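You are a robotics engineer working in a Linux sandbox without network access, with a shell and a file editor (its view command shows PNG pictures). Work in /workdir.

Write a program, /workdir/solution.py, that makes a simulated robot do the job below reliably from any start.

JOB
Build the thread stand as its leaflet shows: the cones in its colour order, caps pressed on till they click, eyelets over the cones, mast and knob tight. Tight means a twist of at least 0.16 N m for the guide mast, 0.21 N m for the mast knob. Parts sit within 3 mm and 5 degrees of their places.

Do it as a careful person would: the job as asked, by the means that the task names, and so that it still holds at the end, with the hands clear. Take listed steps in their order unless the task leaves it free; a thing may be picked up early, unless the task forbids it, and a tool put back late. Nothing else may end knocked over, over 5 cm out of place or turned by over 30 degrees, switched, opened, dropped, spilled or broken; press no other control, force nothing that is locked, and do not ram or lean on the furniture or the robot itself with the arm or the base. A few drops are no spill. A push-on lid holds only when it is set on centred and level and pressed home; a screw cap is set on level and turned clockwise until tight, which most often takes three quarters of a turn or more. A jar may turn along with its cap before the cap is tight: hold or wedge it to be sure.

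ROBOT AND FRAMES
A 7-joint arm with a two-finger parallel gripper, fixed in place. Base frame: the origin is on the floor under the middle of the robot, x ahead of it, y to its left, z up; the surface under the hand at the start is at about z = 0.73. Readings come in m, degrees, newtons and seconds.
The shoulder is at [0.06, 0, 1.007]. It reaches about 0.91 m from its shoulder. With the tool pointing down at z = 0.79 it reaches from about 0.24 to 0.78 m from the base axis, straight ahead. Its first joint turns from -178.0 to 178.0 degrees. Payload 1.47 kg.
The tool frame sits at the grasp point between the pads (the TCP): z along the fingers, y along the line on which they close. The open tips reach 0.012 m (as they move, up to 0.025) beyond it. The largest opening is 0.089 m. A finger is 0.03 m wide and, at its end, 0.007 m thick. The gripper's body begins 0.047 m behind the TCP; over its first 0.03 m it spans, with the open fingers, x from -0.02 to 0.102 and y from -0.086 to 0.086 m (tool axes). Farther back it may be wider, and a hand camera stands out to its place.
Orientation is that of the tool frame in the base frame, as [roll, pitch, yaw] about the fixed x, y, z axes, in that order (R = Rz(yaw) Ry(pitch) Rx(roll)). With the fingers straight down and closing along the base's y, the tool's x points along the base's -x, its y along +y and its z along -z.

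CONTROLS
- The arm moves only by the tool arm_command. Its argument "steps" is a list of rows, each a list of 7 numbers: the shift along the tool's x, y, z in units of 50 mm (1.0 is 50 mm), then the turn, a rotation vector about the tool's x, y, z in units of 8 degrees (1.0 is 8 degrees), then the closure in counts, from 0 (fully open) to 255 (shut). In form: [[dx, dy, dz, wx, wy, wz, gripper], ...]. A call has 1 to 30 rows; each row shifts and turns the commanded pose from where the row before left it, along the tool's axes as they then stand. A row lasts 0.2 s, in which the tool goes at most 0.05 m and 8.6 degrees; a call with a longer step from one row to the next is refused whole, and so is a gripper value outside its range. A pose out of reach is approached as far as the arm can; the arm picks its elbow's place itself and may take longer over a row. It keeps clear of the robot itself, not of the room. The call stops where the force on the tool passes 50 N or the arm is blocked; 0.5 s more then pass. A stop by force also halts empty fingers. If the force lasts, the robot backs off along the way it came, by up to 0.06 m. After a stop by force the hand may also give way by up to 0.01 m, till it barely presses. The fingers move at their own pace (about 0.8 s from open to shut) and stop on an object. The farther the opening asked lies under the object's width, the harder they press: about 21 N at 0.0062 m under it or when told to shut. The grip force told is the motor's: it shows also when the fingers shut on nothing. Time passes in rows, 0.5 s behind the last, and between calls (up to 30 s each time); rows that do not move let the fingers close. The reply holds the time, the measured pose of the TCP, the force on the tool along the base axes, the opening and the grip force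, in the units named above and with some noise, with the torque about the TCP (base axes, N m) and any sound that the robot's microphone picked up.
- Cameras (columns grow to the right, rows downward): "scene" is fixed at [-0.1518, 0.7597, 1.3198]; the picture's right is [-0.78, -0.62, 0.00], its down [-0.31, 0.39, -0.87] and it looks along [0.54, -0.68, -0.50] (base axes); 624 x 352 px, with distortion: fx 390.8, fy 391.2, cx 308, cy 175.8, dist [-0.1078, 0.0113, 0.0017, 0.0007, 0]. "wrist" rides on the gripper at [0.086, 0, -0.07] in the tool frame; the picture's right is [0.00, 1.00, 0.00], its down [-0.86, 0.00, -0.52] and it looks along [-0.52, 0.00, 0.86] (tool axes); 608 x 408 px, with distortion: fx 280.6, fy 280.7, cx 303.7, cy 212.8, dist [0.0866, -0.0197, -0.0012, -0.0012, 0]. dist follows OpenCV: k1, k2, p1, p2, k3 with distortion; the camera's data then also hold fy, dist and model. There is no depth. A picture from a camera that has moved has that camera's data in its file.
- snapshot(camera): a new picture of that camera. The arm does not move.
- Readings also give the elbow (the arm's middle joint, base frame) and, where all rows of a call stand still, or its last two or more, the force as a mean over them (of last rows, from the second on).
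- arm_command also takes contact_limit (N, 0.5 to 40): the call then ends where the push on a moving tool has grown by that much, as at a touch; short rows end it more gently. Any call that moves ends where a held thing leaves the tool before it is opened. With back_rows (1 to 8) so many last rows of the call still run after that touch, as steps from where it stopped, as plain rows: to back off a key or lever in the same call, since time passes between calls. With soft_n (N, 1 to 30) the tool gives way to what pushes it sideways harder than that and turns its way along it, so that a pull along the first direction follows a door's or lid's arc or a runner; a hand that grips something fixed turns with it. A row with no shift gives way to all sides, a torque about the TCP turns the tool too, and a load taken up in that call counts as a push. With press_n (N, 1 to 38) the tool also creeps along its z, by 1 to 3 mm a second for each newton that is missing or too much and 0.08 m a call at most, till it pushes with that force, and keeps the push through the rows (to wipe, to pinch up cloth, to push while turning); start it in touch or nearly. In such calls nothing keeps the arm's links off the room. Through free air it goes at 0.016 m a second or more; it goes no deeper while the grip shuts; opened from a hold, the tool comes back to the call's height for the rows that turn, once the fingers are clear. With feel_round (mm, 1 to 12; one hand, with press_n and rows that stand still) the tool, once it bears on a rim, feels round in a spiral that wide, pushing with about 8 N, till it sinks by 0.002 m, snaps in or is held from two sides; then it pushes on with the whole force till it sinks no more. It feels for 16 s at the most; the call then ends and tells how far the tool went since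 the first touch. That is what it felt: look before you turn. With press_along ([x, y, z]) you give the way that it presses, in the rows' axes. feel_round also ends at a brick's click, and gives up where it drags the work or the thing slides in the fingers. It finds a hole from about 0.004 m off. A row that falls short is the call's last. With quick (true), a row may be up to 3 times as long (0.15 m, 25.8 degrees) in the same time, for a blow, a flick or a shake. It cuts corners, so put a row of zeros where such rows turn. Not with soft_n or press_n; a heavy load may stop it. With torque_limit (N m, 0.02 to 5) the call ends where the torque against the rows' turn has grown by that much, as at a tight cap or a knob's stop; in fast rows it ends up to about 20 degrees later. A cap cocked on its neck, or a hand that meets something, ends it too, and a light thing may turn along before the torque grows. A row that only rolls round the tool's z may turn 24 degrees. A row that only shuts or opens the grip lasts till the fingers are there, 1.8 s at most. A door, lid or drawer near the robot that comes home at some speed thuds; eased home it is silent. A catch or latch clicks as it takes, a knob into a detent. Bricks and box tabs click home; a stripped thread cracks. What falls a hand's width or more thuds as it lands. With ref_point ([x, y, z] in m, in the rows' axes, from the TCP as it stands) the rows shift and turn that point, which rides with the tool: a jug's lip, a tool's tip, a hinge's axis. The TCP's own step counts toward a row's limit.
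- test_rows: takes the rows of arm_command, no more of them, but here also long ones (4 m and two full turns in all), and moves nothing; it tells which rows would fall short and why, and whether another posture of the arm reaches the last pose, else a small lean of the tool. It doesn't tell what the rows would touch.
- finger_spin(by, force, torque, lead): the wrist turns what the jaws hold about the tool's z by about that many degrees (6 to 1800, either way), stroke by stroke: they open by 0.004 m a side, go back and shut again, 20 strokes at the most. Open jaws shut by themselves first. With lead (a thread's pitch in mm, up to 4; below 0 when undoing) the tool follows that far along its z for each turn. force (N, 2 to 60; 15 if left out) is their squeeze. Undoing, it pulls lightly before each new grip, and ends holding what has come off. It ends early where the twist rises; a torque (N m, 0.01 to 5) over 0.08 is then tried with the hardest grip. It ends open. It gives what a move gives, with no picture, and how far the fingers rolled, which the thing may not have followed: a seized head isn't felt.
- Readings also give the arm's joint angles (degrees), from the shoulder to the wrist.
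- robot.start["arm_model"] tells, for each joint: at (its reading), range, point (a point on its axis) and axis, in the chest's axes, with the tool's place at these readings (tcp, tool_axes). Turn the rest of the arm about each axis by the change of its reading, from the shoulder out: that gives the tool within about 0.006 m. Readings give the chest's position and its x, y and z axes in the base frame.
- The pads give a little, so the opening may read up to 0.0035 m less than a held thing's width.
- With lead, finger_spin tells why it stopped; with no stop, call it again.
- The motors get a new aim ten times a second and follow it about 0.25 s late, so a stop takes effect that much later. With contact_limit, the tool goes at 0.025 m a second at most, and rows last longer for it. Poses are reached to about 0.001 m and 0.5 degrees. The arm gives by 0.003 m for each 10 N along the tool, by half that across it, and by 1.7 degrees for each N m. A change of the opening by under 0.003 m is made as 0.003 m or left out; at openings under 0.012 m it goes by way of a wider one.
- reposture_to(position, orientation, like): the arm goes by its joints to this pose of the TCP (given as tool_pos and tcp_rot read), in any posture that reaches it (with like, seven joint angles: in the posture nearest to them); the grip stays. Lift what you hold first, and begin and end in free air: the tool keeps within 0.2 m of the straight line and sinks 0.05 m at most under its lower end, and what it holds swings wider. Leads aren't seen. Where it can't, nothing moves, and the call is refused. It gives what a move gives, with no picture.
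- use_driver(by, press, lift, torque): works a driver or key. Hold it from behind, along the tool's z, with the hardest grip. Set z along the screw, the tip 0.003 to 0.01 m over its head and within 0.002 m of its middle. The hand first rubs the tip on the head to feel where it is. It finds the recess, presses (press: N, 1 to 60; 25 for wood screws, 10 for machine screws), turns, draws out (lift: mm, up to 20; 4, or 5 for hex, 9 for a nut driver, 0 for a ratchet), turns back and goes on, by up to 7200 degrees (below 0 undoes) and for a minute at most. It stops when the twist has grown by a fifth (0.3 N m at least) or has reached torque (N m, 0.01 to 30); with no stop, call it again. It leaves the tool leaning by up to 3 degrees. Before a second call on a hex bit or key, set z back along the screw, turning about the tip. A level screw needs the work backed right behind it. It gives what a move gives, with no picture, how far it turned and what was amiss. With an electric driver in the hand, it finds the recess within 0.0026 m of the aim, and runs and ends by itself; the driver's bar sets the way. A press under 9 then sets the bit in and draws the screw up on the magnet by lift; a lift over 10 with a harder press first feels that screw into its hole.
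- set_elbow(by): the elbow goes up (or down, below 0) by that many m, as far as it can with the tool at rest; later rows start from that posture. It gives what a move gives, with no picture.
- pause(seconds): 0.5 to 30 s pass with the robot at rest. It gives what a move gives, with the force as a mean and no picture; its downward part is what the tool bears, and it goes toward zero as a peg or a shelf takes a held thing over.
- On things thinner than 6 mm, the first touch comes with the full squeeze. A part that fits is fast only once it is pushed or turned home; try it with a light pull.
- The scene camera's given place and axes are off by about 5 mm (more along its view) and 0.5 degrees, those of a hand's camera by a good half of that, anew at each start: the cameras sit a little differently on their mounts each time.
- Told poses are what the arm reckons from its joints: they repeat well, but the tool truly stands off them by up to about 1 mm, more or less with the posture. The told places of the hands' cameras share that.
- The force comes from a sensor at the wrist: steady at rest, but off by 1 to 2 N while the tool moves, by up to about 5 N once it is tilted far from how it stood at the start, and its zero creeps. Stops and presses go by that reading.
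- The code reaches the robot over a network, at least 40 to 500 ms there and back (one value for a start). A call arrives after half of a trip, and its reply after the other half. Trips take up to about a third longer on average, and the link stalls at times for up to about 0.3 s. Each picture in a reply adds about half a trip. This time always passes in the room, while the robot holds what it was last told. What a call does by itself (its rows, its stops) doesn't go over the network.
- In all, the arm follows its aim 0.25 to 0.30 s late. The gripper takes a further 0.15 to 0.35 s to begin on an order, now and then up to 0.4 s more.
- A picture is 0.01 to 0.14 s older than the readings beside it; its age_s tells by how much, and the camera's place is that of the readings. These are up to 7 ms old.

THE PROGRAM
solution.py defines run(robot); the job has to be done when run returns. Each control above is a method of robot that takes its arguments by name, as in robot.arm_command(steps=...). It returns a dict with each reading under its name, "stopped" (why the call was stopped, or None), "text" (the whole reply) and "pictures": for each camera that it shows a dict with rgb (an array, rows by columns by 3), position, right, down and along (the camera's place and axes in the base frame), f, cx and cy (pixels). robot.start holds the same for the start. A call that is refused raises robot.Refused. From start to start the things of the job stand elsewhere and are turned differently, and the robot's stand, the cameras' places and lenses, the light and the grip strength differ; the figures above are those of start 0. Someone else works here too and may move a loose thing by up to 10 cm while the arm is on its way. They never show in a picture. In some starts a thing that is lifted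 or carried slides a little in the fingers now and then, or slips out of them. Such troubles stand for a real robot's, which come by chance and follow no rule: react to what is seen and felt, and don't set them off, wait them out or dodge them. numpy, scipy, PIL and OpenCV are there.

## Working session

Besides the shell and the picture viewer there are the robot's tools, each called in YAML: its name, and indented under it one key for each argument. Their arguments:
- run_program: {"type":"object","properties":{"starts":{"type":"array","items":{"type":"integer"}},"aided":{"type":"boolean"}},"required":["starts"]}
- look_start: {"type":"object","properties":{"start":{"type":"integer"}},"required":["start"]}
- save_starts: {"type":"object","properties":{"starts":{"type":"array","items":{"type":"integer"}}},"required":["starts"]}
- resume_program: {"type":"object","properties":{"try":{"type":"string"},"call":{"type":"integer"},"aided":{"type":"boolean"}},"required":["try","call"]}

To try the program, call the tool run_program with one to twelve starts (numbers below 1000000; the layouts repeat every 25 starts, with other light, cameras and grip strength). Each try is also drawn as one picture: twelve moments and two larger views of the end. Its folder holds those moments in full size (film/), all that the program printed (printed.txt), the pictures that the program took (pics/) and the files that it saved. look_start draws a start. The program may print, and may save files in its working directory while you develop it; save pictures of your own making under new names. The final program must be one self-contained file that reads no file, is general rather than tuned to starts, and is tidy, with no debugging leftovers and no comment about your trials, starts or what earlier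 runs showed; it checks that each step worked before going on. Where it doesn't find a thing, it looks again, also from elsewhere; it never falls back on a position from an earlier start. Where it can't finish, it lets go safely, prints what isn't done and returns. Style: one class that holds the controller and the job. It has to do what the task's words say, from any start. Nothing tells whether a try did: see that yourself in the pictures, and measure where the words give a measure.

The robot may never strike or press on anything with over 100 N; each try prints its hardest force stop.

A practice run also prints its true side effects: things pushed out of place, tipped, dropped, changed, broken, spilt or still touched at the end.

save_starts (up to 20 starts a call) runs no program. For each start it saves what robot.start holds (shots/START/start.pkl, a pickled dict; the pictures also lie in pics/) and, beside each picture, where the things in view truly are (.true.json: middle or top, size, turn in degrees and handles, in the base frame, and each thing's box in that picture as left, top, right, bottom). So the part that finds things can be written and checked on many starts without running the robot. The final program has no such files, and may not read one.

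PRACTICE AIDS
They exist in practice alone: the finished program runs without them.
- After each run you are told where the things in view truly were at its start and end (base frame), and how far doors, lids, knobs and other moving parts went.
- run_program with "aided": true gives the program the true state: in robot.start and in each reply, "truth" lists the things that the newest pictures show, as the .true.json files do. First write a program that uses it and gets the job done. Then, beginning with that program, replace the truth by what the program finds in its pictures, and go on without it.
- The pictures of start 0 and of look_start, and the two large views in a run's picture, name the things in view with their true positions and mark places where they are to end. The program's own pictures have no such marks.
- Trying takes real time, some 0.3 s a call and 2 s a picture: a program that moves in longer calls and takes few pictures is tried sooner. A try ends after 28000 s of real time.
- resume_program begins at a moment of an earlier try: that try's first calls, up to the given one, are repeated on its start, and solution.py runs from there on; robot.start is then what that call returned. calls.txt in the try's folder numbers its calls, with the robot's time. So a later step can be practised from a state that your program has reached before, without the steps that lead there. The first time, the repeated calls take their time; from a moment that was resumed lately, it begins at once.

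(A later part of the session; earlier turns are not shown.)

```bash
cd /workdir && cat dbg/z_debug.py; cat mk.sh; cat lg.sh
```

```text
# ================================================================ DEBUG (not part of the final program)
import pickle as _pk, time as _time, os as _os, builtins as _bi, traceback as _tb, json as _js
np.set_printoptions(precision=1, suppress=True, linewidth=200)
_log = open('log.txt', 'w')
_S = Record(t=0.0, calls=0, depth=0, truth=[], snaps=[], t0=_time.time())
def L(*a):
    _bi.print('%4.0f c%d %s' % (_S.t, _S.calls, ' ' * _S.depth), *a, file=_log, flush=True)
def print(*a):
    L('PRINT', *a); _bi.print(*a)
_rng = np.random.default_rng(int(_time.time()))
def _drop_hook(kw):
    b = getattr(_S, 'b', None)
    kind = b and b.held and ('cone' if b.held.kind in COLOURS else b.held.kind)
    if kind and len(kw) == 1 and len(kw['steps']) > 6 and np.abs(np.array(kw['steps'])[:, :2]).sum() > 1.5 and _S.dropped.count(kind) < _S.drops.get(kind, 0) and _S.calls > getattr(_S, 'last', 0) + 20:
        rows = [list(r) for r in kw['steps']]; k = int(_rng.integers(1, len(rows) + 1, 1 if kind == 'guide' else 2).max())
        rows = rows[:k] + [[0] * 6 + [0]] * 6 + [[0] * 6 + [255]] * 7
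        _S.dropped.append(kind); _S.last = _S.calls; L('DROP', b.held.kind, 'at row', k, 'of', len(kw['steps']))
        return dict(steps=rows[-30:]) if len(rows) <= 30 else kw
    return kw
class _Robot:
    def __init__(s, robot): s.r = robot; s.start = robot.start; s.Refused = robot.Refused; _S.truth = robot.start.get('truth') or []
    def __getattr__(s, name):
        def call(**kw):
            if name == 'arm_command': kw = _drop_hook(kw)
            r = getattr(s.r, name)(**kw); _S.calls += 1; _S.t = r.get('t', _S.t)
            if r.get('truth') is not None: _S.truth = r['truth']
            if name == 'snapshot': _S.pic = r['pictures'][kw['camera']]
            else:
                extra = [l[:150] for l in r['text'].split('\n') if l.split(':')[0] not in ('t','tool_pos','tcp_rot','contact_force','torque','opening','grip_force','joint angles','elbow','chest position','chest axes',"joints allow a turn about the tool's z of",'mean force')]
                if len(kw) > 1 or extra or name != 'arm_command':
                    L('.', name if name != 'arm_command' else '%dr' % len(kw['steps']), np.array(r['tool_pos']) * 1000, 'F', np.array(r['contact_force']), 'Tz', r['torque'][2], 'o%.1f' % (r['opening'] * 1000), *[e.replace('the force on the tool changed by as much as was asked', 'TOUCH').split('; the commanded')[0] for e in extra])
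            return r
        return call
B = ThreadStandBuilder
def _true(part, pose):
    mid = placed(pose, part.shape.middle if part.kind != 'guide' else [-27.5, 0, 10])
    T = [t for t in _S.truth if part.kind in t['name'].split()]
    tilt = angle_between(UP, pose[1][:, 2])
    if T:
        t = min(T, key=lambda t: np.linalg.norm(np.array(t['centre']) * 1000 - mid)); e = mid - np.array(t['centre']) * 1000
        if np.abs(e).max() < 40: return '%s err %s tilt %.1f/%s' % (mid, e, tilt, t['tilt'])
    return '%s tilt %.1f' % (mid, tilt)
def _wrap(name, before=None, after=None):
    f = getattr(B, name)
    def g(self, *a, **k):
        if before: before(self, *a, **k)
        _S.depth += 1; c = _time.process_time()
        try: r = f(self, *a, **k)
        finally: _S.depth -= 1
        _S.cpu = _time.process_time() - c
        if after: after(self, r, *a, **k)
        return r
    setattr(B, name, g)
def _snapped(s, v):
    v.n = len(_S.snaps); cv2.imwrite('p%03d.png' % v.n, _S.pic['rgb'][..., ::-1])
    _S.snaps.append(dict(pic={k: x for k, x in _S.pic.items() if k != 'rgb'}, tool=s.tool, opening=s.opening, mount=s.mount, truth=_S.truth, base=s.base, t=_S.t, call=_S.calls,
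                         parts=[(p.kind, compose(s.tool, p.grasp) if p is s.held else p.pose, p is s.held) for p in s.parts]))
    _pk.dump(_S.snaps, open('snaps.pk', 'wb')); L('snap', v.n, s.tool[0], 'wrist %.0f' % s.wrist(), 'J', s.joints.round().astype(int))
def _state(s, kind, place):
    L('=== STEP', kind, place, 'real %.0f cpu %.0f' % (_time.time() - _S.t0, _time.process_time()))
    d = {k: v for k, v in vars(s).items() if k not in ('robot', 'first_views', 'floor', 'ground', 'parts', 'steps', 'explore', 'step', 'missed', 'troubles')}
    d['parts'] = [{k: v for k, v in vars(p).items() if k not in ('shape', 'handling')} for p in s.parts]
    if not _os.path.exists('fixed.pk'):
        for v in s.first_views: v.layers = {}
        _pk.dump(dict(floor=s.floor, ground=s.ground, first_views=s.first_views, colours=_S.colours), open('fixed.pk', 'wb'))
    _pk.dump(d, open('state%04d.pk' % _S.calls, 'wb'))
_mv = lambda m: np.r_[m[0], rotation_vector(m[1])]
_wrap('snap', after=_snapped)
_wrap('step', before=_state)
_wrap('calibrate', after=lambda s, r, v, z: L('calib mount', _mv(s.mount), 'base', s.base[0], '%.2f' % heading(s.base[1][:, 0]), 'q %.2f' % quality(BASE, s.base, v)))
_wrap('follow_board', after=lambda s, r: L('BOARD', s.base[0], '%.2f' % heading(s.base[1][:, 0])))
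_wrap('feel_base', after=lambda s, r: L('base z', s.base[0][2]))
_wrap('read_leaflet', after=lambda s, r, v: (L('colours', r), setattr(_S, 'colours', r)))
def _located(s, r, views, *a):
    L('locate cpu %.1f' % _S.cpu)
    for p in s.parts:
        if not p.fitted: L('  ', p.kind, _true(p, p.pose) + ' q%.2f' % quality(p.shape, p.pose, views) if p.pose else 'MISSING')
_wrap('locate', after=_located)
_wrap('recover', before=lambda s, p, c, g: L('RECOVER', p.kind, c), after=lambda s, r, p, c, g: L('RECOVERED', p.kind, _true(p, p.pose) if p.pose else 'NOT FOUND', [(t['name'], np.array(t['centre']) * 1000, t['tilt']) for t in _S.truth if p.kind in t['name'].split()] if not p.pose else ''))
_wrap('measure_guide', after=lambda s, r, g, v: L('guide swing %.2f' % wrapped(heading(r[1][:, 0]) - heading(s.base[1][:, 0])), [w.n for w in v], 'q%.2f' % quality(SHAPES['guide'], r, v), [(t['yaw'], t['tilt']) for t in _S.truth if 'thread guide' == t['name']]))
_wrap('examine', after=lambda s, r, p, v: L('examine', p.kind, True, [w.n for w in v], _true(p, p.pose), 'q%.2f cpu %.1f' % (quality(p.shape, p.pose, v), _S.cpu)))
_wrap('plan', after=lambda s, r, p, *a: L('plan' if a[-1] else 'plan TIDY', p.kind, 'none' if not r else 'cost %.1f pick %s place %s lift %.1f lean %.0f open %d' % (r.cost, to_polar(*r.pick), to_polar(*r.place), r.lift, np.degrees(np.arctan2(r.grasp[1][0, 2], -r.grasp[1][2, 2])), r.opening), 'cpu %.1f' % _S.cpu))
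_wrap('take', after=lambda s, r, p, g: L('took', p.kind, 'o%.1f' % s.opening, 'grasp', p.grasp[0]))
def _hold0(s, v): _S.g = s.held.grasp
_wrap('check_hold', before=_hold0, after=lambda s, r, v: L('hold', s.held.kind, 'moved', s.held.grasp[0] - _S.g[0], rotation_vector(s.held.grasp[1] @ _S.g[1].T), _true(s.held, compose(s.tool, s.held.grasp)), 'q%.2f snap %d' % (quality(s.held.shape, compose(s.tool, s.held.grasp), [v]), v.n)))
_wrap('aim', after=lambda s, r, p, g, v: (setattr(_S, 'axis', r), L('aim', r, 'off(tool) %.2f %.2f' % tuple((np.r_[(r - g[0])[:2], 0] @ s.tool[1])[:2]))))
_wrap('is_on', after=lambda s, r: L('peck', s.held.kind, 'ON' if r else 'miss', 'off(tool) %.2f %.2f' % tuple((np.r_[(s.foot() - _S.axis)[:2], 0] @ s.tool[1])[:2]), 'over rim %.1f' % (s.foot()[2] - s.held.handling.rim)))
_wrap('press', after=lambda s, r, m: L('pressed', s.clicked, s.tool[0], s.force))
_wrap('sits', after=lambda s, r, p, g, v: L('sits', p.kind, r, _true(p, g), 'q%.2f' % quality(p.shape, g, v)))
_wrap('try_cap', before=lambda s, c, g: L('TRY CAP'), after=lambda s, r, c, g: L('TRIED', r, 'catches', s.catches, [t['tilt'] for t in _S.truth if 'pin' in t['name'] and np.linalg.norm(np.array(t['centre'][:2]) * 1000 - g[0][:2]) < 5]))
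def run(robot):
    b = B(_Robot(robot))
    cfg = _js.load(open('/workdir/dbg/cfg.json'))
    number = _os.getcwd().split('start')[-1].split('_')[0]
    _S.b, _S.drops, _S.dropped = b, cfg.get('drops', {}).get(number, {}), []
    if robot.start['t'] > 0:
        src = '/workdir/runs/' + cfg['resume'][number]
        name = src.split(':'); d = _pk.load(open('%s/state%04d.pk' % (name[0], int(name[1])), 'rb')); fx = _pk.load(open(name[0] + '/fixed.pk', 'rb'))
        _S.calls = int(name[1]); _S.colours = fx.pop('colours')
        d['parts'] = [Record(shape=SHAPES[p['kind']], handling=HANDLING[p['kind']], **{'lain': False, **p}) for p in d['parts']]
        vars(b).update(d); vars(b).update(fx); b.read(robot.start)
        if cfg.get('exp'):
            try: exec(open('/workdir/dbg/' + cfg['exp']).read(), dict(globals(), b=b))
            except Exception: L(_tb.format_exc())
            return
        done = sum(p.fitted for p in b.parts); steps = b.steps(_S.colours)[done:]
        b.explore = lambda: None; b.steps = lambda c: steps
    if cfg.get('only'):
        every_step = b.steps; b.steps = lambda c: [s for s in every_step(c) if s[0] in cfg['only']]
    if cfg.get('steps'):
        full = b.steps; b.steps = lambda c: full(c)[:cfg['steps']]
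    try: b.build()
    except Exception: L(_tb.format_exc()); raise
    L('END real %.0f cpu %.0f' % (_time.time() - _S.t0, _time.process_time()))
#!/bin/sh
cd /workdir
if [ "$1" = final ]; then cat src/*.py > solution.py; else cat src/*.py dbg/z_debug.py > solution.py; fi
python3 -m py_compile solution.py && wc -l solution.py
#!/bin/bash
# usage: lg.sh run pattern [from] [to]
awk -v a=${3:-0} -v b=${4:-99999} '$1+0>=a && $1+0<=b' runs/$1/log.txt | grep -E "$2" | sed -E 's/ +/ /g; s/\[ /[/g; s/ \]/]/g; s/off\(tool\)/off/; s/ cpu [0-9.]+$//' | cut -c1-${W:-170}
```

```bash
cd /workdir && sed -n 262,480p src/d_job.py
```

```text
        self.mat[:, 2] = level
        clouds = {kind: [] for kind in STANDS}
        for kind, pose in self.stands:
            clouds[kind].append(placed((np.r_[pose[0][:2], level], pose[1]), STANDS[kind]))
        self.floor = raised(table, self.mat, placed(self.base, PLATE.dense), *clouds['guide'])
        self.ground = raised(self.floor, placed(self.leaflet, LEAFLET.dense), *clouds['pin'], *clouds['mast'])

    def feel_base(self):
        """Takes the base's height from a touch with the shut fingers."""
        self.set_opening(0)
        self.travel(self.upright_at(placed(self.base, (12, 0, fingertip(0) + 18)), 0))
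        if not self.shift(-UP * 32, 2.5, contact_limit=3):
            raise RuntimeError('the fingers did not touch the base')
        self.base[0][2] = self.tool[0][2] - fingertip(0)
        self.shift(UP * 20)

    def explore(self):
        """Finds the base, the surroundings and the parts, and returns the cones' order."""
        self.find_base()
        self.base[0][2] = TABLE_Z + MAT_THICKNESS + BASE_THICKNESS
        views = self.survey()
        self.calibrate(views, 1.0)
        self.mat, self.leaflet = match_mat(self.base, views), match_leaflet(self.base, views)
        self.chart()
        self.locate(views)
        views += self.confirm_pins(views)
        if not all(part.pose for part in self.parts):
            views += self.survey()
            self.locate(views)
        bearing = heading(self.base[1][:, 0])
        turns = (60, -70) if self.wrist() < 180 else (-70, 60)
        close = [self.look_at(self.base[0], 200, bearing + turns[0], -20)]
        self.feel_base()
        close.append(self.look_at(self.base[0], 200, bearing + turns[1], -20))
        self.calibrate(views + close, 0.1)
        self.first_views = views
        for part in self.parts:
            if part.pose:
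                part.pose = refine(part.shape, part.pose, views, [3, 3, 1, 0.5, 0.5, 1])
        self.stands = [(part.kind, part.pose if part.kind == 'guide' else (part.pose[0], self.base[1]))
                       for part in self.parts if part.pose and part.kind in STANDS]
        self.chart()
        return self.read_leaflet(views + close)

    def confirm_pins(self, views):
        """Finds the pins anew with closer pictures, which it returns: steel shows poorly, and they stand in the way."""
        pins = [part for part in self.parts if part.kind == 'pin' and part.pose]
        if not pins:
            return []
        closer = self.look_round(np.median([pin.pose[0] for pin in pins], 0) + 70 * UP, 330, 3)
        for pin in pins:
            pin.pose = None
        self.locate(views + closer)
        return closer

    def follow_board(self):
        """Looks whether the board has been shifted, and moves the model along with it."""
        views = self.look_round(self.base[0] + 40 * UP, 360, 2)
        fitted = [(part.shape, part.pose) for part in self.parts if part.fitted]
        shift = match_shift([(PLATE, self.base), (BASE, self.base), *fitted], views)
        if shift:
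            for part in self.parts:
                if part.pose and self.floor[cells(part.pose[0])] > self.mat[0, 2] - 1:
                    part.pose = compose(shift, part.pose)
            self.base, self.mat = compose(shift, self.base), placed(shift, self.mat)
            self.stands = [(kind, compose(shift, pose)) for kind, pose in self.stands]
            self.chart()

    def read_leaflet(self, views):
        for turn in (None, 35, -35, 60, -60):
            if turn is not None:
                patch = placed(self.leaflet, LEAFLET_CONES.mean(0))
                views = [self.look_at(patch, 280, heading(self.leaflet[1][:, 0]) + turn, -15)]
            orders = [order for order in (read_colours(self.leaflet, view) for view in views) if order]
            if orders and orders.count(orders[0]) == len(orders):
                return orders[0]
        raise RuntimeError('the leaflet could not be read')

    def spots(self, centre, reach, step):
        """Places round a centre where a part could rest."""
        offsets = np.arange(-reach, reach + 1, step)
        spots = centre + np.stack(np.meshgrid(offsets, offsets, 0), -1).reshape(-1, 3)
        spots = spots[self.on_table(spots)]
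        spots[:, 2] = self.floor[cells(spots)]
        return spots

    def on_table(self, points):
        local, sheet = placed(inverse(self.base), points), placed(inverse(self.leaflet), points)
        return ((np.abs(local[:, 0] + 10) < 235) & (np.abs(local[:, 1]) < 560) &
                ((sheet[:, 0] < -4) | (np.abs(sheet[:, 1]) > 214)))

    def find(self, kind, views, spots, wanted, others, shunned=()):
        """The best poses for parts of a kind over these spots: at rest or, failing that, caught on other things."""
        shape = SHAPES[kind]
        taken = [*((part.shape, part.pose) for part in others if kind in STANDS or part.kind != 'pin'), *shunned]
        poses = search(shape, views, guesses(kind, views, spots, self.ground), wanted, taken)
        sure = 0.9 if kind == 'guide' else 0.74
        if shape.paint == 'steel' or sum(quality(shape, pose, views) > sure for pose in poses) == wanted:
            return poses
        heights = raised(self.ground, *(placed(part.pose, part.shape.dense) for part in others))
        things = [*others, Record(kind='leaflet', shape=LEAFLET, pose=self.leaflet)]
        unlike = covered(views, [thing for thing in things if thing.shape.paint == shape.paint])
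        if kind == 'guide':
            tilted = [fallen_guide(unlike, spots, heights)]
        else:
            spread = [3, 3, 5] + [400 / (shape.length + 2 * shape.radius)] * 3
            rough = search(shape, views, [caught(kind, unlike, spots, heights)], wanted, taken)
            tilted = [climb(shape, pose, views, spread) for pose in rough]
        return apart(shape, poses + [pose for pose in tilted if quality(shape, pose, views) > 0.7], views, wanted)

    def locate(self, views, centre=None, reach=620):
        """Searches the pictures for the parts that are missing."""
        centre = self.base[0] if centre is None else centre
        spots = self.spots(centre, reach, 4.0)
        for kind in SEARCH_ORDER:
            missing = [part for part in self.parts if part.kind == kind and not part.pose]
            if not missing or not len(spots):
                continue
            shape, others = SHAPES[kind], [part for part in self.parts if part.pose]
            seen = covered(views, [part for part in others if part.kind in COLOURS and shape.paint != 'white'])
            poses = self.find(kind, seen, spots, len(missing), others, self.mirages(shape))
            if shape.paint == 'steel' and self.first_views:
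                rods = fallen_rods(kind, seen, self.base[0][2] - BASE_THICKNESS + 6, self.ground,
                                   lambda points: self.on_table(points) & (np.abs(points - centre).max(1) < reach + 50))
                taken = [(part.shape, part.pose) for part in others] + self.mirages(shape)
                poses += search(shape, seen, rods, len(missing), taken, self.first_views)
                poses.sort(key=lambda pose: -quality(shape, pose, seen))
            for part, pose in zip(missing, poses):
                part.pose = pose

    def mirages(self, shape):
        """The poses at which a part was looked for in vain more than once."""
        poses = [pose for other, pose in self.missed if other is shape]
        return [(shape, pose) for pose in poses if sum(np.linalg.norm(pose[0] - other[0]) < 15 for other in poses) > 1]

    def recover(self, part, centre, goal):
        """Looks for a part that is not where it was: round a centre, on its counterpart, and all over the table."""
        last, part.pose = part.pose, None
        centre = np.r_[centre[:2], self.base[0][2] - BASE_THICKNESS]
        for reach in (170, 620):
            views = self.look_round(centre, 340, 3) if reach < 200 else self.survey()
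            if reach < 200 and np.linalg.norm((centre - goal[0])[:2]) < 60:
                part.pose = self.find_on_counterpart(part, goal, self.look_at_place(part, goal), 0.72)
            doubted = [(other, other.pose) for other in self.others(part)
                       if not other.fitted and np.abs(other.pose[0] - centre).max() < reach - 20 and
                       quality(other.shape, other.pose, views) < 0.6]
            for other, _ in doubted:
                other.pose = None
            self.locate(views, centre, reach)
            for other, pose in doubted:
                other.pose = other.pose or pose
            if part.pose:
                if part.kind == 'pin' and last and abs(part.pose[1][2, 2]) < 0.9:  # A pin topples over its foot.
                    part.pose = min(part.pose, end_for_end(part.shape, part.pose),
                                    key=lambda pose: np.linalg.norm((pose[0] - last[0])[:2]))
                return
        self.missed.clear()

    def examine(self, part, views):
        """Takes a loose part's exact pose from close pictures."""
        shape, pose = part.shape, part.pose
        if quality(shape, pose, views) < 0.7:
            others, spots = self.others(part), self.spots(placed(pose, shape.middle), 18, 3.0)
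            taken = [(other.shape, other.pose) for other in others]
            poses = [pose, *search(shape, views, [spun(pose, [0.0])], 1, taken)]
            if len(spots) and (shape.paint != 'steel' or pose[1][2, 2] > 0.9):
                poses += self.find(part.kind, views, spots, 1, others)
            pose = apart(shape, poses, views, 1)[0]
        pose = settle_any_way(part.kind, pose, views, self.floor)
        if quality(shape, pose, views) < 0.6:
            self.missed.append((shape, part.pose))
            raise RuntimeError(f'the {part.kind} is not where it was')
        part.pose = pose

    def rests_squarely(self, part):
        under = widened(self.floor, 6)[cells(placed(part.pose, part.shape.sparse))]
        lowest = -widened(-self.floor, 6)[cells(placed(part.pose, part.shape.sparse))]
        return part.pose[1][2, 2] > 0.97 and (part.kind in STANDS or under.max() - lowest.min() < 3)

    def look_at_place(self, part, goal):
        return self.look_round(placed(goal, part.shape.middle), 220, 2, part)

    def find_on_counterpart(self, part, goal, views, least):
        """The pose in which the pictures show a part at its place or on the way down to it, or None."""
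        shape, handling = part.shape, part.handling
        if part.kind in ('seat', *COLOURS):
            shape = altered(shape, marks=shape.marks[:0])
        views = covered(views, [other for other in self.others(part) if other.fitted and other.kind in COLOURS])
        rises = np.arange(0, min(handling.rim - handling.home, 30) - 2, 1.0)
        support, _ = match(shape, lifted(goal, rises)[0], np.tile(goal[1], (len(rises), 1, 1)), views, 1.5)
        pose = lifted(goal, rises[np.argmax(support - 0.1 * np.abs(support).max() * (rises > 2))])
        if part.kind == 'guide':
            pose = self.measure_guide(pose, views)
        pose = refine(shape, pose, views, [0.5, 0.5, 3] + [3 if part.kind == 'guide' else 0.5] * 3)
        return pose if quality(shape, pose, views) > least else None

    def measure_guide(self, goal, views):
        """The pose of the guide, which can swing round the mast."""
        shape, swings = SHAPES['guide'], spun(goal, np.arange(-60, 60.1, 1.0))
        best = match(shape, *swings, views, 2.0)[0].argmax()
        return refine(shape, (goal[0], swings[1][best]), views, [0.5, 0.5, 1, 0.5, 2, 2], goal[1])

    # ------------------------------------------------------------ planning grasps

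    def pick_options(self, part, hold, leans, room, maps, wrist):
        """For each lean of the hand against the part's axis, the best way to take it by a hold."""
        pose = part.pose
        for lean in leans:
            level = heading(pose[1].T @ UP) if abs(pose[1][2, 2]) < 0.9999 else 0.0
            spins = level + BEARINGS if part.kind != 'guide' else [180.0, 0.0] if leans is ANY_LEAN else [180.0]
            spins, offsets, rolls = (grid.ravel() for grid in np.meshgrid(spins, room.offsets, room.rolls))
            frames = spun((pose[0], pose[1] @ hold.axes), spins)[1]
            square = frames @ tool_axes(0.0, lean)
            rotations = square @ turned(np.outer(rolls, [1.0, 0, 0]))
            usable = (np.abs(square[:, 2, 1]) < (0.7 if part.kind == 'guide' else 0.2)) & (rotations[:, 2, 2] < -0.4)
            if not usable.any():
                continue
            frames, square, rotations, offsets = frames[usable], square[usable], rotations[usable], offsets[usable]
            point = placed(pose, hold.point)
```

```bash
cd /workdir && sed -n 480,690p src/d_job.py
```

```text
            point = placed(pose, hold.point)
            positions = (point - rotations[:, :, 2] * (fingertip(hold.width) - hold.bite) -
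                         rotations[:, :, 0] * offsets[:, None])
            lifts, costs = self.rate(positions, rotations, hold.width + room.spare, maps)
            across, bites = offsets - lifts * rotations[:, 2, 0], hold.bite + lifts * rotations[:, 2, 2]
            costs[(np.abs(across) > 13) | (bites < room.bite)] = np.inf
            costs += (np.abs(across) / 2 + 6 * (1 - bites / hold.bite) + 20 * np.abs(rotations[:, 2, 1]) +
                      np.abs(wrist_of(positions, rotations) - wrist) / 60 + abs(lean) / 4)
            for position, rotation in self.failed_picks:
                alike = np.sum(rotations * rotation, (1, 2)) > 2.9
                costs += 12 * alike * (np.linalg.norm(positions - position, axis=1) < 30)
            best = np.argmin(costs)
            if np.isfinite(costs[best]):
                tool = positions[best] + UP * lifts[best], rotations[best]
                axes = square[best].T @ (pose[1] if part.kind == 'guide' else frames[best])
                grasp = placed(inverse(tool), point) - axes @ hold.point, axes
                yield Record(cost=costs[best], pick=tool, grasp=grasp, hold=hold, opening=hold.width + room.spare)

    def place_option(self, part, option, goal, maps, fitting):
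        """The best turn of the hand for bringing a held part to a goal: cost, tool pose, and the lift it needs."""
        shape, grasp = part.shape, option.grasp
        frames = turned(np.multiply.outer([0.0] if fitting and part.kind == 'guide' else BEARINGS, UP)) @ goal[1]
        feet, rotations = placed(goal, shape.middle) - frames @ shape.middle, frames @ grasp[1].T
        positions = feet - rotations @ grasp[0]
        lifts, costs = self.rate(positions, rotations, option.hold.width + 12, maps)
        if fitting:
            most_lift = 90 if part.kind == 'seat' else 1.5
        else:
            most_lift = 9 if shape.length < 30 or goal[1][2, 2] < 0.5 else 1
            costs[lift_needed(feet, frames, shape.sparse, maps.wide[1], 0) > 2] = np.inf
            if part.kind == 'guide' and goal[1][2, 2] < -0.9:  # It is turned over next, from the side of its hub.
                costs -= 15 * (frames[:, :, 0] @ unit(goal[0] - self.base[0]) - 1)
            if part.kind == 'pin':  # It is taken by its top next, which is easiest on the robot's side.
                costs += 20 * (frames[:, :, 2] @ unit((goal[0] - SHOULDER) * [1, 1, 0])).clip(-0.3) + 6
        wrist = 325 if fitting and part.kind in TWISTS else wrist_of(*option.pick)
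        costs += np.where(lifts > most_lift, np.inf, lifts / 6) + np.abs(wrist_of(positions, rotations) - wrist) / 60
        best = np.argmin(costs)
        return costs[best], (positions[best], rotations[best]), lifts[best]

    def plan(self, part, choices, wrist, fitting):
        """The best way to take a part and bring it to a goal of the first list of choices that allows one, or None."""
        heights, others = self.heights(), self.heights(part)
        there, options = self.maps(others), {}
        holds, leans = (part.handling.holds[:1], part.handling.leans) if fitting else (part.handling.holds, ANY_LEAN)
        turns = [(goals, room) for goals in choices for room in (ROOMY, NARROW)]
        for goals, room in turns + [(goals, CRAMPED) for goals in choices if not fitting]:
            if id(room) not in options:
                here = self.maps(heights, others, room.clearance)
                found = [option for hold in holds for option in self.pick_options(part, hold, leans, room, here, wrist)]
                options[id(room)] = sorted(found, key=lambda option: option.cost)
            best = Record(cost=np.inf)
            for option, goal in ((option, goal) for option in options[id(room)] for goal in goals):
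                if option.cost < best.cost and (goal[1] @ option.grasp[1][2])[2] < -0.3:
                    extra, place, lift = self.place_option(part, option, goal, there, fitting)
                    if option.cost + extra < best.cost:
                        best = altered(option, cost=option.cost + extra, place=place, lift=lift, fitting=fitting)
            if np.isfinite(best.cost):
                return best
        return None

    def plan_fitting(self, part, goal, wrist):
        return self.plan(part, [[goal]], wrist, True)

    def free_spots(self, part):
        """Places on the mat with room round them, in easy reach, and not where the part is now."""
        flat = (np.abs(self.heights(part) - self.mat[0, 2]) < 1).astype(np.uint8)
        room = cv2.distanceTransform(flat, cv2.DIST_L2, 5) * MAP_CELL
        spots = self.mat[::97]
        away = np.linalg.norm((spots - placed(part.pose, part.shape.middle))[:, :2], axis=1)
        merit = (np.minimum(room[cells(spots)], 80) - away / 20 - 40 * (away < 40) -
                 np.abs(np.linalg.norm((spots - SHOULDER)[:, :2], axis=1) - 470) / 10)
        first = spots[np.argmax(merit)]
        return first, spots[np.argmax(merit - 100 * (np.linalg.norm(spots - first, axis=1) < 150))]

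    def plan_tidying(self, part, wrist):
        """A way to set a part down on a free spot: as nearly upright as the hand can turn it, or else as it lies."""
        shape, tilt = part.shape, angle_between(UP, part.pose[1][:, 2])
        rests = [rest for rest in (20, 40, 55, 65, 85) if rest < tilt - 30] if shape.length < 30 else []
        if tilt > 45:
            rests += [angle_between(UP, resting_axes(part.kind, 360)[0]), 180]
        spots, choices = self.free_spots(part), []
        for rest in [90] if part.kind == 'pin' else [0, *rests]:
            either_way = rest % 180 and (part.kind != 'guide' or rest < 70)
            rotations = turned(np.outer([-rest, rest] if either_way else [-rest], [0.0, 1.0, 0.0]))
            choices.append([(spot + UP * depth_below_middle(shape, rotation) - rotation @ shape.middle, rotation)
                            for rotation in rotations for spot in spots])
        return self.plan(part, choices, wrist, False)

    # ------------------------------------------------------------ handling parts

    def hover_over(self, pose, least):
        """Goes above a pose, at least so high, and takes a picture."""
        points = hand_points(88.9 - 0.349 * self.closure if not self.held else self.opening)
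        lift = lift_needed(pose[0][None], pose[1][None], points, widened(self.heights(), 4 if self.held else 10), 10)[0]
        self.travel(lifted(pose, max(lift, least)))
        return self.snap()

    def approach(self, part, goal):
        """Looks at a loose part from the side and from above its grip. Returns the plan to take it by, or None."""
        middle, distance, wrist = placed(part.pose, part.shape.middle), 170 + part.shape.length / 2, self.wrist()
        if part.kind == 'pin' and part.pose[1][2, 2] < -0.99:
            return self.plan_tidying(part, wrist)
        plan = self.rests_squarely(part) and self.plan_fitting(part, goal, wrist)
        if plan:
            wrist = wrist_of(*plan.pick)
            sides = [side for side in (wrist - 80, wrist + 80) if 55 < side < 305]
            side = min(sides, key=lambda side: abs(side - self.wrist()))
            views = [self.look_at(middle, distance, heading(middle - SHOULDER) + side, 0, part)]
        else:
            views = self.look_round(middle, distance + 20, 2, part)
            self.examine(part, views)
            plan = self.plan_fitting(part, goal, wrist) or self.plan_tidying(part, wrist)
        for _ in range(3):
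            if not plan:
                break
            self.set_opening(plan.opening)
            view = self.hover_over(plan.pick, 45)
            views = [*(views[:2] if quality(part.shape, part.pose, [view]) > 0.4 else ()), view]
            self.examine(part, views)
            plan = self.plan_fitting(part, goal, self.wrist()) or self.plan_tidying(part, self.wrist())
            if plan and self.is_over(plan.pick):
                break
        return plan

    def take(self, part, plan):
        """Goes down on a part and grips it."""
        self.failed_picks.append(plan.pick)
        self.set_opening(plan.opening)
        self.travel(lifted(plan.pick, max(self.tool[0][2] - plan.pick[0][2], 20)))
        if self.glide(plan.pick, 5, contact_limit=4):
            self.shift(UP * 0.7)
        if self.tool[0][2] > plan.pick[0][2] + 4:
            raise RuntimeError(f'the fingers met something above the {part.kind}')
        self.grip(0)
        if not -5 < self.opening - plan.hold.width < 4:
            raise RuntimeError(f'the fingers did not close on the {part.kind}')
        self.failed_picks.pop()
        point = placed(compose(inverse(self.tool), compose(plan.pick, plan.grasp)), plan.hold.point) * [1, 0, 1]
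        part.grasp = point - plan.grasp[1] @ plan.hold.point, plan.grasp[1]
        part.slid, part.pivot, part.taken_at = 0.0, plan.hold.point, compose(self.tool, part.grasp)
        part.pitch_doubt = 0.4 if self.rests_squarely(part) else min(3.0, 120 / part.shape.length)
        part.lain |= part.pose[1][2, 2] < 0.5
        self.held = part

    def release(self):
        part, self.held = self.held, None
        part.pose = compose(self.tool, part.grasp)
        self.grip(self.opening + 12)

    def check_hold(self, view):
        """Takes the held part's pose in the fingers from a picture. One picture tells little about distance, so the
        likeliest changes come first: none, a slide downward, and the guide's tipping."""
        part, axes = self.held, self.tool[1]
        shape, before = CLOSE_SHAPES[part.kind], compose(self.tool, part.grasp)
        pivot = placed(before, part.pivot)

        def moved(shifts, tips):
            turns = turned(np.multiply.outer(tips, axes[:, 1]))
            return pivot + turns @ (before[0] - pivot) + shifts, turns @ before[1]

        def fit(start, slack, pitch):
            pose = refine(shape, start, [view], [slack, 0.4, slack, 0.3, pitch, 0.3], axes, reaches=(2.5, 1.5, 1.5))
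            return evidence(shape, pose, [view]) + painted(pose[0][None], pose[1][None])[0], pose

        def painted(positions, rotations):
            weight = 0.4 if part.kind in ('cap', 'knob') else 0.0
            return weight * match(part.shape, positions, rotations, [view], 1.0)[0].clip(0)

        farthest = 42 if part.kind == 'pin' else min(24, shape.length * 0.6)
        moves = [(drop, 0.0) for drop in np.arange(-np.floor(part.slid), farthest)]
        moves += [(drop, tip) for drop in (0, 3) for tip in range(-24, 25, 3)] * (part.kind == 'guide')
        fits = []
        for drop, tip in moves:
            merit, pose = fit(moved(-UP * drop, tip), 0.7, 1.5 if tip else part.pitch_doubt)
            fits.append((merit - min(2 * abs(drop), 4) - min(abs(tip), 7), drop, pose))
        spreads = np.repeat([[2, 0, 2, 2], [6, 0, 18, 7], [6, 0, 18, 1]], 3000, 0)
        others = np.random.default_rng(0).normal(size=spreads.shape) * spreads
        others = others[(np.abs(others[:, 0]) < 14) & (others[:, 2] < farthest) & (others[:, 2] > -40)]
        poses, sizes = moved(others[:, :3] @ axes.T, others[:, 3]), np.linalg.norm(others, axis=1)
        support = match(altered(shape, painted=-np.inf), *poses, [view])[0] + 2 * painted(*poses) - sizes / 5
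        for k in np.argsort(-support)[:24]:
            merit, pose = fit((poses[0][k], poses[1][k]), 1.5, 2.0)
            fits.append((0.85 * merit - 3 - sizes[k] / 8, -part.slid, pose))
        _, drop, pose = max(fits, key=lambda fit: fit[0])
        part.slid += drop
        part.grasp = compose(inverse(self.tool), pose)

    def upright_hold(self, plan, foot):
        """The tool pose that gives the held part the orientation that the plan meant, with its foot at a point."""
        wanted, now = plan.place[1] @ plan.grasp[1], plan.place[1] @ self.held.grasp[1]
        turn = wanted @ now.T
        if self.held.kind != 'guide':
            turn = turned(unit(np.cross(now[:, 2], wanted[:, 2])) * angle_between(now[:, 2], wanted[:, 2]))
        return foot - turn @ plan.place[1] @ self.held.grasp[0], turn @ plan.place[1]

    def set_down(self, plan):
        self.check_hold(self.hover_over(plan.place, 35))
        place = self.upright_hold(plan, placed(plan.place, plan.grasp[0]))
        self.glide(lifted(place, 15 + plan.lift), 10, contact_limit=3)
        self.glide(lifted(place, plan.lift if plan.lift > 1 else -3), 2.5, contact_limit=3)
        self.release()
        self.shift(UP * 30, 8)

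    # ------------------------------------------------------------ fitting parts

    def aim(self, part, goal, view):
        """Where the axis is on which a part goes, by the picture from above it."""
        if part.kind in ('mast', 'pin'):
            base = refine(BASE, self.base, [view], [1, 1, 0.1, 0.01, 0.01, 0.05])
            return placed(compose(base, inverse(self.base)), goal[0])
        if part.kind in COLOURS:
```

```bash
cd /workdir && cat src/a_head.py
```

```text
"""Builds the thread stand as its leaflet shows.

Lengths are in mm, angles in degrees and forces in N. A pose is a pair (position, rotation matrix).
Parts are found by matching the outlines of their known shapes to pictures of the wrist camera.
"""
from types import SimpleNamespace as Record

import cv2
import numpy as np
from scipy.spatial.transform import Rotation

UP = np.array([0.0, 0.0, 1.0])
TOOL_DOWN = np.diag([-1.0, 1.0, -1.0])

CAMERA = np.array([86.0, 0.0, -70.0])
SHOULDER = np.array([60.0, 0.0, 0.0])

TABLE_Z = 730.0
MAT_THICKNESS = 9.0
BASE_THICKNESS = 25.0
HOLES = [np.array([0.0, y, 0.0]) for y in (114, 38, -38, -114)]
STUD = np.array([60.0, 0.0, 0.0])
COLOURS = ('red', 'yellow', 'blue', 'green')

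# Hue of each paint as (log R/G, log G/B), and the saturation below which a pixel is not that paint.
HUES = {'red': (1.0, 0.02, 0.08), 'yellow': (0.27, 0.96, 0.28), 'blue': (-0.42, -0.91, 0.05),
        'green': (-0.82, 0.57, 0.06), 'orange': (0.73, 0.68, 0.27)}

# What a mark looks like, going outward: paint ends, paint begins, a dark hole ends, anything changes, nothing does.
PAINT, INLAY, HOLE, ANY, PLAIN = range(5)
# The edges of a turned body: a rim or a wall against the background, or a crease between two faces.
RIM, WALL, CREASE = range(3)


# ---------------------------------------------------------------- geometry

def unit(v):
    return v / np.maximum(np.linalg.norm(v, axis=-1, keepdims=True), 1e-9)


def turned(vector):
    """Rotation matrix (or matrices) of a rotation vector in degrees."""
    return Rotation.from_rotvec(vector, degrees=True).as_matrix()


def angle_between(a, b):
    return np.degrees(np.arccos(np.clip(np.sum(unit(a) * unit(b), -1), -1, 1)))


def heading(v):
    return np.degrees(np.arctan2(v[..., 1], v[..., 0]))


def compose(a, b):
    return a[0] + a[1] @ b[0], a[1] @ b[1]


def inverse(a):
    return -a[1].T @ a[0], a[1].T


def placed(pose, points):
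    return pose[0] + np.asarray(points, float) @ pose[1].T


def lifted(pose, height):
    return pose[0] + np.multiply.outer(height, UP), pose[1]


def spun(pose, angles):
    """A pose turned about its own z axis by each of these angles."""
    return np.tile(pose[0], (len(angles), 1)), pose[1] @ turned(np.multiply.outer(angles, UP))


def rotation_vector(rotation):
    return Rotation.from_matrix(rotation).as_rotvec(degrees=True)


def wrapped(angle):
    return (angle + 180) % 360 - 180


def box_points(low, high, step):
    """Points on the surface of a box."""
    axes = [np.linspace(a, b, int(np.ceil(abs(b - a) / step)) + 1) for a, b in zip(low, high)]
    grid = np.stack(np.meshgrid(*axes), -1).reshape(-1, 3)
    return grid[((grid == low) | (grid == high)).any(1)]


# ---------------------------------------------------------------- shapes

def ring(centre, radius, face=1, kind=HOLE, weight=2.0, count=16):
    """Edge marks (point, tangent, outward, facing, length, kind) round a circle that faces up or down."""
    t = np.arange(count) * 2 * np.pi / count
    out = np.c_[np.cos(t), np.sin(t), 0 * t]
    rest = np.tile([0, 0, face, weight * 2 * np.pi * radius / count, kind], (count, 1))
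    return np.c_[centre + radius * out, np.cross(UP, out), out, rest]


def border(corners, kind, count, weight=1.0):
    """Edge marks along a flat polygon whose corners run counter-clockwise."""
    corners = np.array(corners, float)
    face = unit(np.cross(corners[1] - corners[0], corners[2] - corners[1]))
    marks = []
    for a, b in zip(corners, np.roll(corners, -1, 0)):
        rest = np.r_[unit(b - a), np.cross(unit(b - a), face), face, weight * np.linalg.norm(b - a) / count, kind]
        marks += [np.r_[a + (b - a) * (k + 0.5) / count, rest] for k in range(count)]
    return np.array(marks)


def lathe_samples(profile, creases):
    """Places where a turned body can show an edge, as rows of z, radius, angle (or the side, on a wall), the
    sort of edge, length, and the normals (radial, axial) of the faces below and above."""
    rows = []
    line = np.array([(profile[0][0], 0), *profile, (profile[-1][0], 0)], float)
    along = np.diff(line, axis=0)
    normals = unit(along * [1, -1])
    for (z, r), below, above, (dz, dr) in zip(line[1:-1], normals, normals[1:], along[1:]):
        sorts = [RIM] * bool(below[0] * above[1] - below[1] * above[0] > 0.15) + [CREASE] * (z in creases)
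        count = 2 * int(np.clip(r, 6, 14))
        rows += [(z, r, (k + 0.5) * 2 * np.pi / count, sort, 2 * np.pi * r / count, *below, *above)
                 for k in range(count) for sort in sorts]
        count = int(np.sqrt(dz) + 0.3) if dz > 4 else 0
        rows += [(z + dz * (k + 0.5) / count, r + dr * (k + 0.5) / count, side, WALL, dz / count, *above, *above)
                 for k in range(count) for side in (-1, 1)]
    return np.array(rows)


def lathe_points(profile, step):
    points = []
    line = np.array([(profile[0][0], 0), *profile, (profile[-1][0], 0)], float)
    for a, b in zip(line, line[1:]):
        for z, r in np.linspace(a, b, int(np.linalg.norm(b - a) / step) + 2):
            t = np.linspace(0, 2 * np.pi, int(2 * np.pi * r / step) + 3)[1:]
            points.append(np.c_[r * np.cos(t), r * np.sin(t), z + 0 * t])
    return np.vstack(points)


def make_shape(paint, profile=None, marks=(), boxes=(), solid=None, fuzz=0.0, creases=(), painted=np.inf, shaded=False):
    """A rigid thing: a turned body about its z axis, painted up to some height, further edge marks, and boxes
    that take up room. If it is shaded, marks show only on the faces that point up."""
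    solid = solid or profile
    dense, sparse = (np.vstack([lathe_points(solid, step) if solid else np.zeros((0, 3))] +
                               [box_points(low, high, step) for low, high in boxes]) for step in (1.4, 6))
    length = solid[-1][0] if solid else 0.0
    return Record(paint=paint, profile=profile, samples=lathe_samples(profile, creases) if profile else None,
                  marks=np.vstack([np.zeros((0, 14)), *marks]), dense=dense, sparse=sparse, length=length,
                  middle=UP * length / 2, radius=max(r for _, r in solid) if solid else 0.0, fuzz=fuzz,
                  painted=-np.inf if paint == 'steel' else painted, shaded=shaded)


def altered(shape, **changes):
    return Record(**{**vars(shape), **changes})


def rectangle(x0, x1, y, z=0.0):
    return [(x0, -y, z), (x1, -y, z), (x1, y, z), (x0, y, z)]


def cone_shape(colour):
    winding = [(9.5, 27.2), (92.5, 19.2), (96, 16.5), (96.1, 11), (104, 11)]
    return make_shape(colour, [(6, 24), *winding], [ring(UP * 104, 6.7), ring(UP * 3, 20, -1, INLAY, 0.5)],
                      solid=[(0, 20), *winding], fuzz=3.0, creases=(96.1, 104), painted=96)


SHAPES = {
    'mast': make_shape('steel', [(0, 13), (15, 13), (21, 8), (144, 8), (144, 13), (173, 13), (173, 6), (189.5, 6),
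                                 (189.5, 4), (204.7, 4), (206, 2.8)], creases=(15, 21, 173, 206)),
    'pin': make_shape('steel', [(0, 5), (1, 6), (141, 6), (142, 5)],
                      [ring(UP * 142, 4.9, 1, ANY, 2, 12), ring(UP * 0, 4.9, -1, ANY, 2, 12)]),
    'seat': make_shape('white', [(0, 28), (4, 28), (4, 17), (24, 13)], [ring(UP * 24, 6.5), ring(UP * 0, 6.5, -1)]),
    'cap': make_shape('orange', [(0, 13.9), (15.2, 13.9), (18, 11.1)],
                      [ring(UP * 0, 6, -1), ring(UP * 0, 13.9, -1, ANY, 0.4), ring(UP * 15.2, 13.9, 1, ANY, 0.4),
                       ring(UP * 18, 6, 1, PLAIN, 1, 8)]),
    'knob': make_shape('red', [(6, 15), (19.5, 15), (22, 9.5)],
                       [ring(UP * 3, 10, -1, INLAY, 1), ring(UP * 19.5, 15, 1, ANY, 0.4),
                        ring(UP * 21, 9, 1, PLAIN, 1, 8)],
                       solid=[(0, 10), (6, 10), (6, 15), (19.5, 15), (22, 9.5)]),
    'guide': make_shape('white', [(0, 14), (20, 14)],
                        [ring(UP * 20, 6.3), ring(UP * 0, 6.3, -1),
                         *(ring(hole + [-60, 0, 13], 5.75, 1, INLAY, 1, 12) for hole in HOLES),
                         *(ring(hole + [-60, 0, 1], 3, -1, HOLE, 2, 8) for hole in HOLES),
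                         border(rectangle(-69, -51, 128.3, 12.4), PAINT, 8, 0.2),
                         border(rectangle(-69, -51, 128.3, 1)[::-1], PAINT, 8, 0.2),
                         *(border([(x, -y, 0.5), (x, y, 0.5), (x, y, 12.4), (x, -y, 12.4)], PAINT, 10, 0.35)
                           for x, y in ((-51, 128.3), (-69, -128.3)))],
                        [((-69, -128, 0), (-51, 128, 13)), ((-51, -8, 0), (-12, 8, 13))], shaded=True),
    **{colour: cone_shape(colour) for colour in COLOURS}}
# From close by, every crease shows, while a part in the hand's shadow hardly shows its paint.
CLOSE_SHAPES = {
    **SHAPES,
    'pin': make_shape('steel', SHAPES['pin'].profile,
                      [ring(UP * 142, 4.9, 1, ANY, 3, 28), ring(UP * 0, 4.9, -1, ANY, 3, 28)]),
    'seat': make_shape('white', SHAPES['seat'].profile, SHAPES['seat'].marks, creases=(0, 4, 24)),
    'cap': make_shape('orange', SHAPES['cap'].profile, [ring(UP * 0, 6, -1)], creases=(0, 15.2, 18)),
    'knob': make_shape('red', [(0, 10), (6, 10), *SHAPES['knob'].profile], [ring(UP * 0, 4, -1)],
                       creases=(0, 6, 19.5, 22))}
BASE = make_shape('steel', marks=[ring(hole, 6.1, count=24) for hole in HOLES])
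PLATE = make_shape('steel', marks=[border(rectangle(-38, 78, 152), ANY, 12)], boxes=[((-38, -152, -1), (78, 152, 0))])
MAT_EDGE = make_shape('grey', marks=[border(rectangle(-1, 0, 125), PAINT, 40)[40:80]])

GUIDE_BY_BAR = altered(SHAPES['guide'], middle=np.array([-60.0, 0.0, 7.0]))
BRASS_BOSS = make_shape('yellow', [(0, 10), (6, 10)])
PIN_END = make_shape('steel', [(118, 6), (141, 6), (142, 5)], [ring(UP * 142, 4.9, 1, ANY, 2, 12)])

# The leaflet leans back from its lower edge. Its picture of the finished stand shows the cones in this patch.
LEAFLET_CONES = np.array([(0.491 * up, y, 0.871 * up + 3) for up in range(26, 58) for y in range(40, 166)])
LEAFLET = make_shape('white', marks=[border([(0, 212, 3), (0, -212, 3), (147, -212, 264), (147, 212, 264)], PAINT, 16)],
                     boxes=[((x, -214, 1.78 * x + 12), (x + 3, 214, 1.78 * x + 13)) for x in range(-2, 147, 3)] +
                     [((147, -214, 274), (220, 214, 275))])

# What the parts stand in or lie on at first, from the mat up.
GUIDE_REST = 12.0
STANDS = {'pin': box_points((-15, -23, 24), (15, 23, 25), 1.4), 'mast': box_points((-24, -24, 15), (24, 24, 16), 1.4),
          'guide': np.vstack([box_points((x0, y - w, 0), (x1, y + w, GUIDE_REST), 1.4)
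                              for x0, x1, y, w in ((-19, 19, 0, 20), (-80, -40, 75, 5), (-80, -40, -75, 5))])}


def hold(point, width, bite, turn=(0, 0, 0)):
    """A place to grip a part: the point between the pads, the width there, how far the fingertips reach past it, and
    the turn that takes the part's y to the line on which the fingers close."""
    point = np.array(point, float) if np.ndim(point) else UP * point
    return Record(point=point, width=width, bite=bite, axes=turned(turn))


def handling(holds, leans, rim, entered, home, hover=40, guide_in=0, push=8):
    """The holds of a part, of which the first is for fitting it, and how far the hand may lean then. How it is
    fitted, as heights of its foot over the base: where it meets its counterpart, where it is surely on, and where
    it ends."""
    return Record(holds=holds, leans=leans, rim=rim, entered=entered, home=home, hover=hover, guide_in=guide_in,
                  push=push)


SLIGHT_LEANS = (0, -10, 10, -20, -30)
STEEP_LEANS = SLIGHT_LEANS + (-40, -50, -60)
ANY_LEAN = np.arange(-180, 180, 6.0)
BAR_HOLDS = [hold((-60, y, 7), width, 6, turn) for y in (-76, 76)
             for width, turn in ((18, (0, 0, 90)), (12, (90, 0, 0)))]
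HANDLING = {
    'mast': handling([hold(158, 26, 15), hold(120, 16, 10), hold(80, 16, 10)], (0,),
                     rim=12, entered=7.5, home=0, push=6),
    'pin': handling([hold(119, 12, 23), hold(71, 12, 12), hold(23, 12, 12)], STEEP_LEANS,
                    rim=0, entered=-7, home=-20, push=6),
    'seat': handling([hold(16, 32, 10), hold(2, 56, 9)], SLIGHT_LEANS, rim=122, entered=90, home=0, hover=70, push=4),
    **dict.fromkeys(COLOURS, handling([hold(86, 42, 12), hold(50, 47, 12), hold(20, 53, 12)], STEEP_LEANS,
                                      rim=122, entered=30, home=4, hover=25, push=4)),
    'cap': handling([hold(10, 28, 8)], SLIGHT_LEANS, rim=122, entered=115, home=110, push=6),
    'guide': handling([hold((-30.5, 0, 7), 16, 5), hold(10, 28, 8), *BAR_HOLDS], (0, -10, 10, -20, 20),
                      rim=189, entered=177, home=173, hover=50, guide_in=17, push=4),
    'knob': handling([hold(14, 30, 7.5)], (0,), rim=206, entered=202.5, home=193)}

THREAD_PITCH = 1.25
# Twists to try in turn: the fingers of a weak gripper slip before the first. All are more than the job asks.
TWISTS = {'mast': (0.34, 0.28, 0.22), 'knob': (0.40, 0.33, 0.27)}
CATCH_DEPTH = 11.4  # A cap slides on less far than this before it clicks, and farther where there is no catch.
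KNOB_FREE_TURN = 2040  # The knob runs this far before it begins to clamp the guide.
```

```bash
cd /workdir && cat > dbg/cfg.json <<'E'
{"only":["pin"],"drops":{"0":{"pin":2},"1":{"pin":2},"2":{"pin":2},"3":{"pin":2},"4":{"pin":2},"5":{"pin":2}}}
E
./mk.sh
```

```text
2064 solution.py
```

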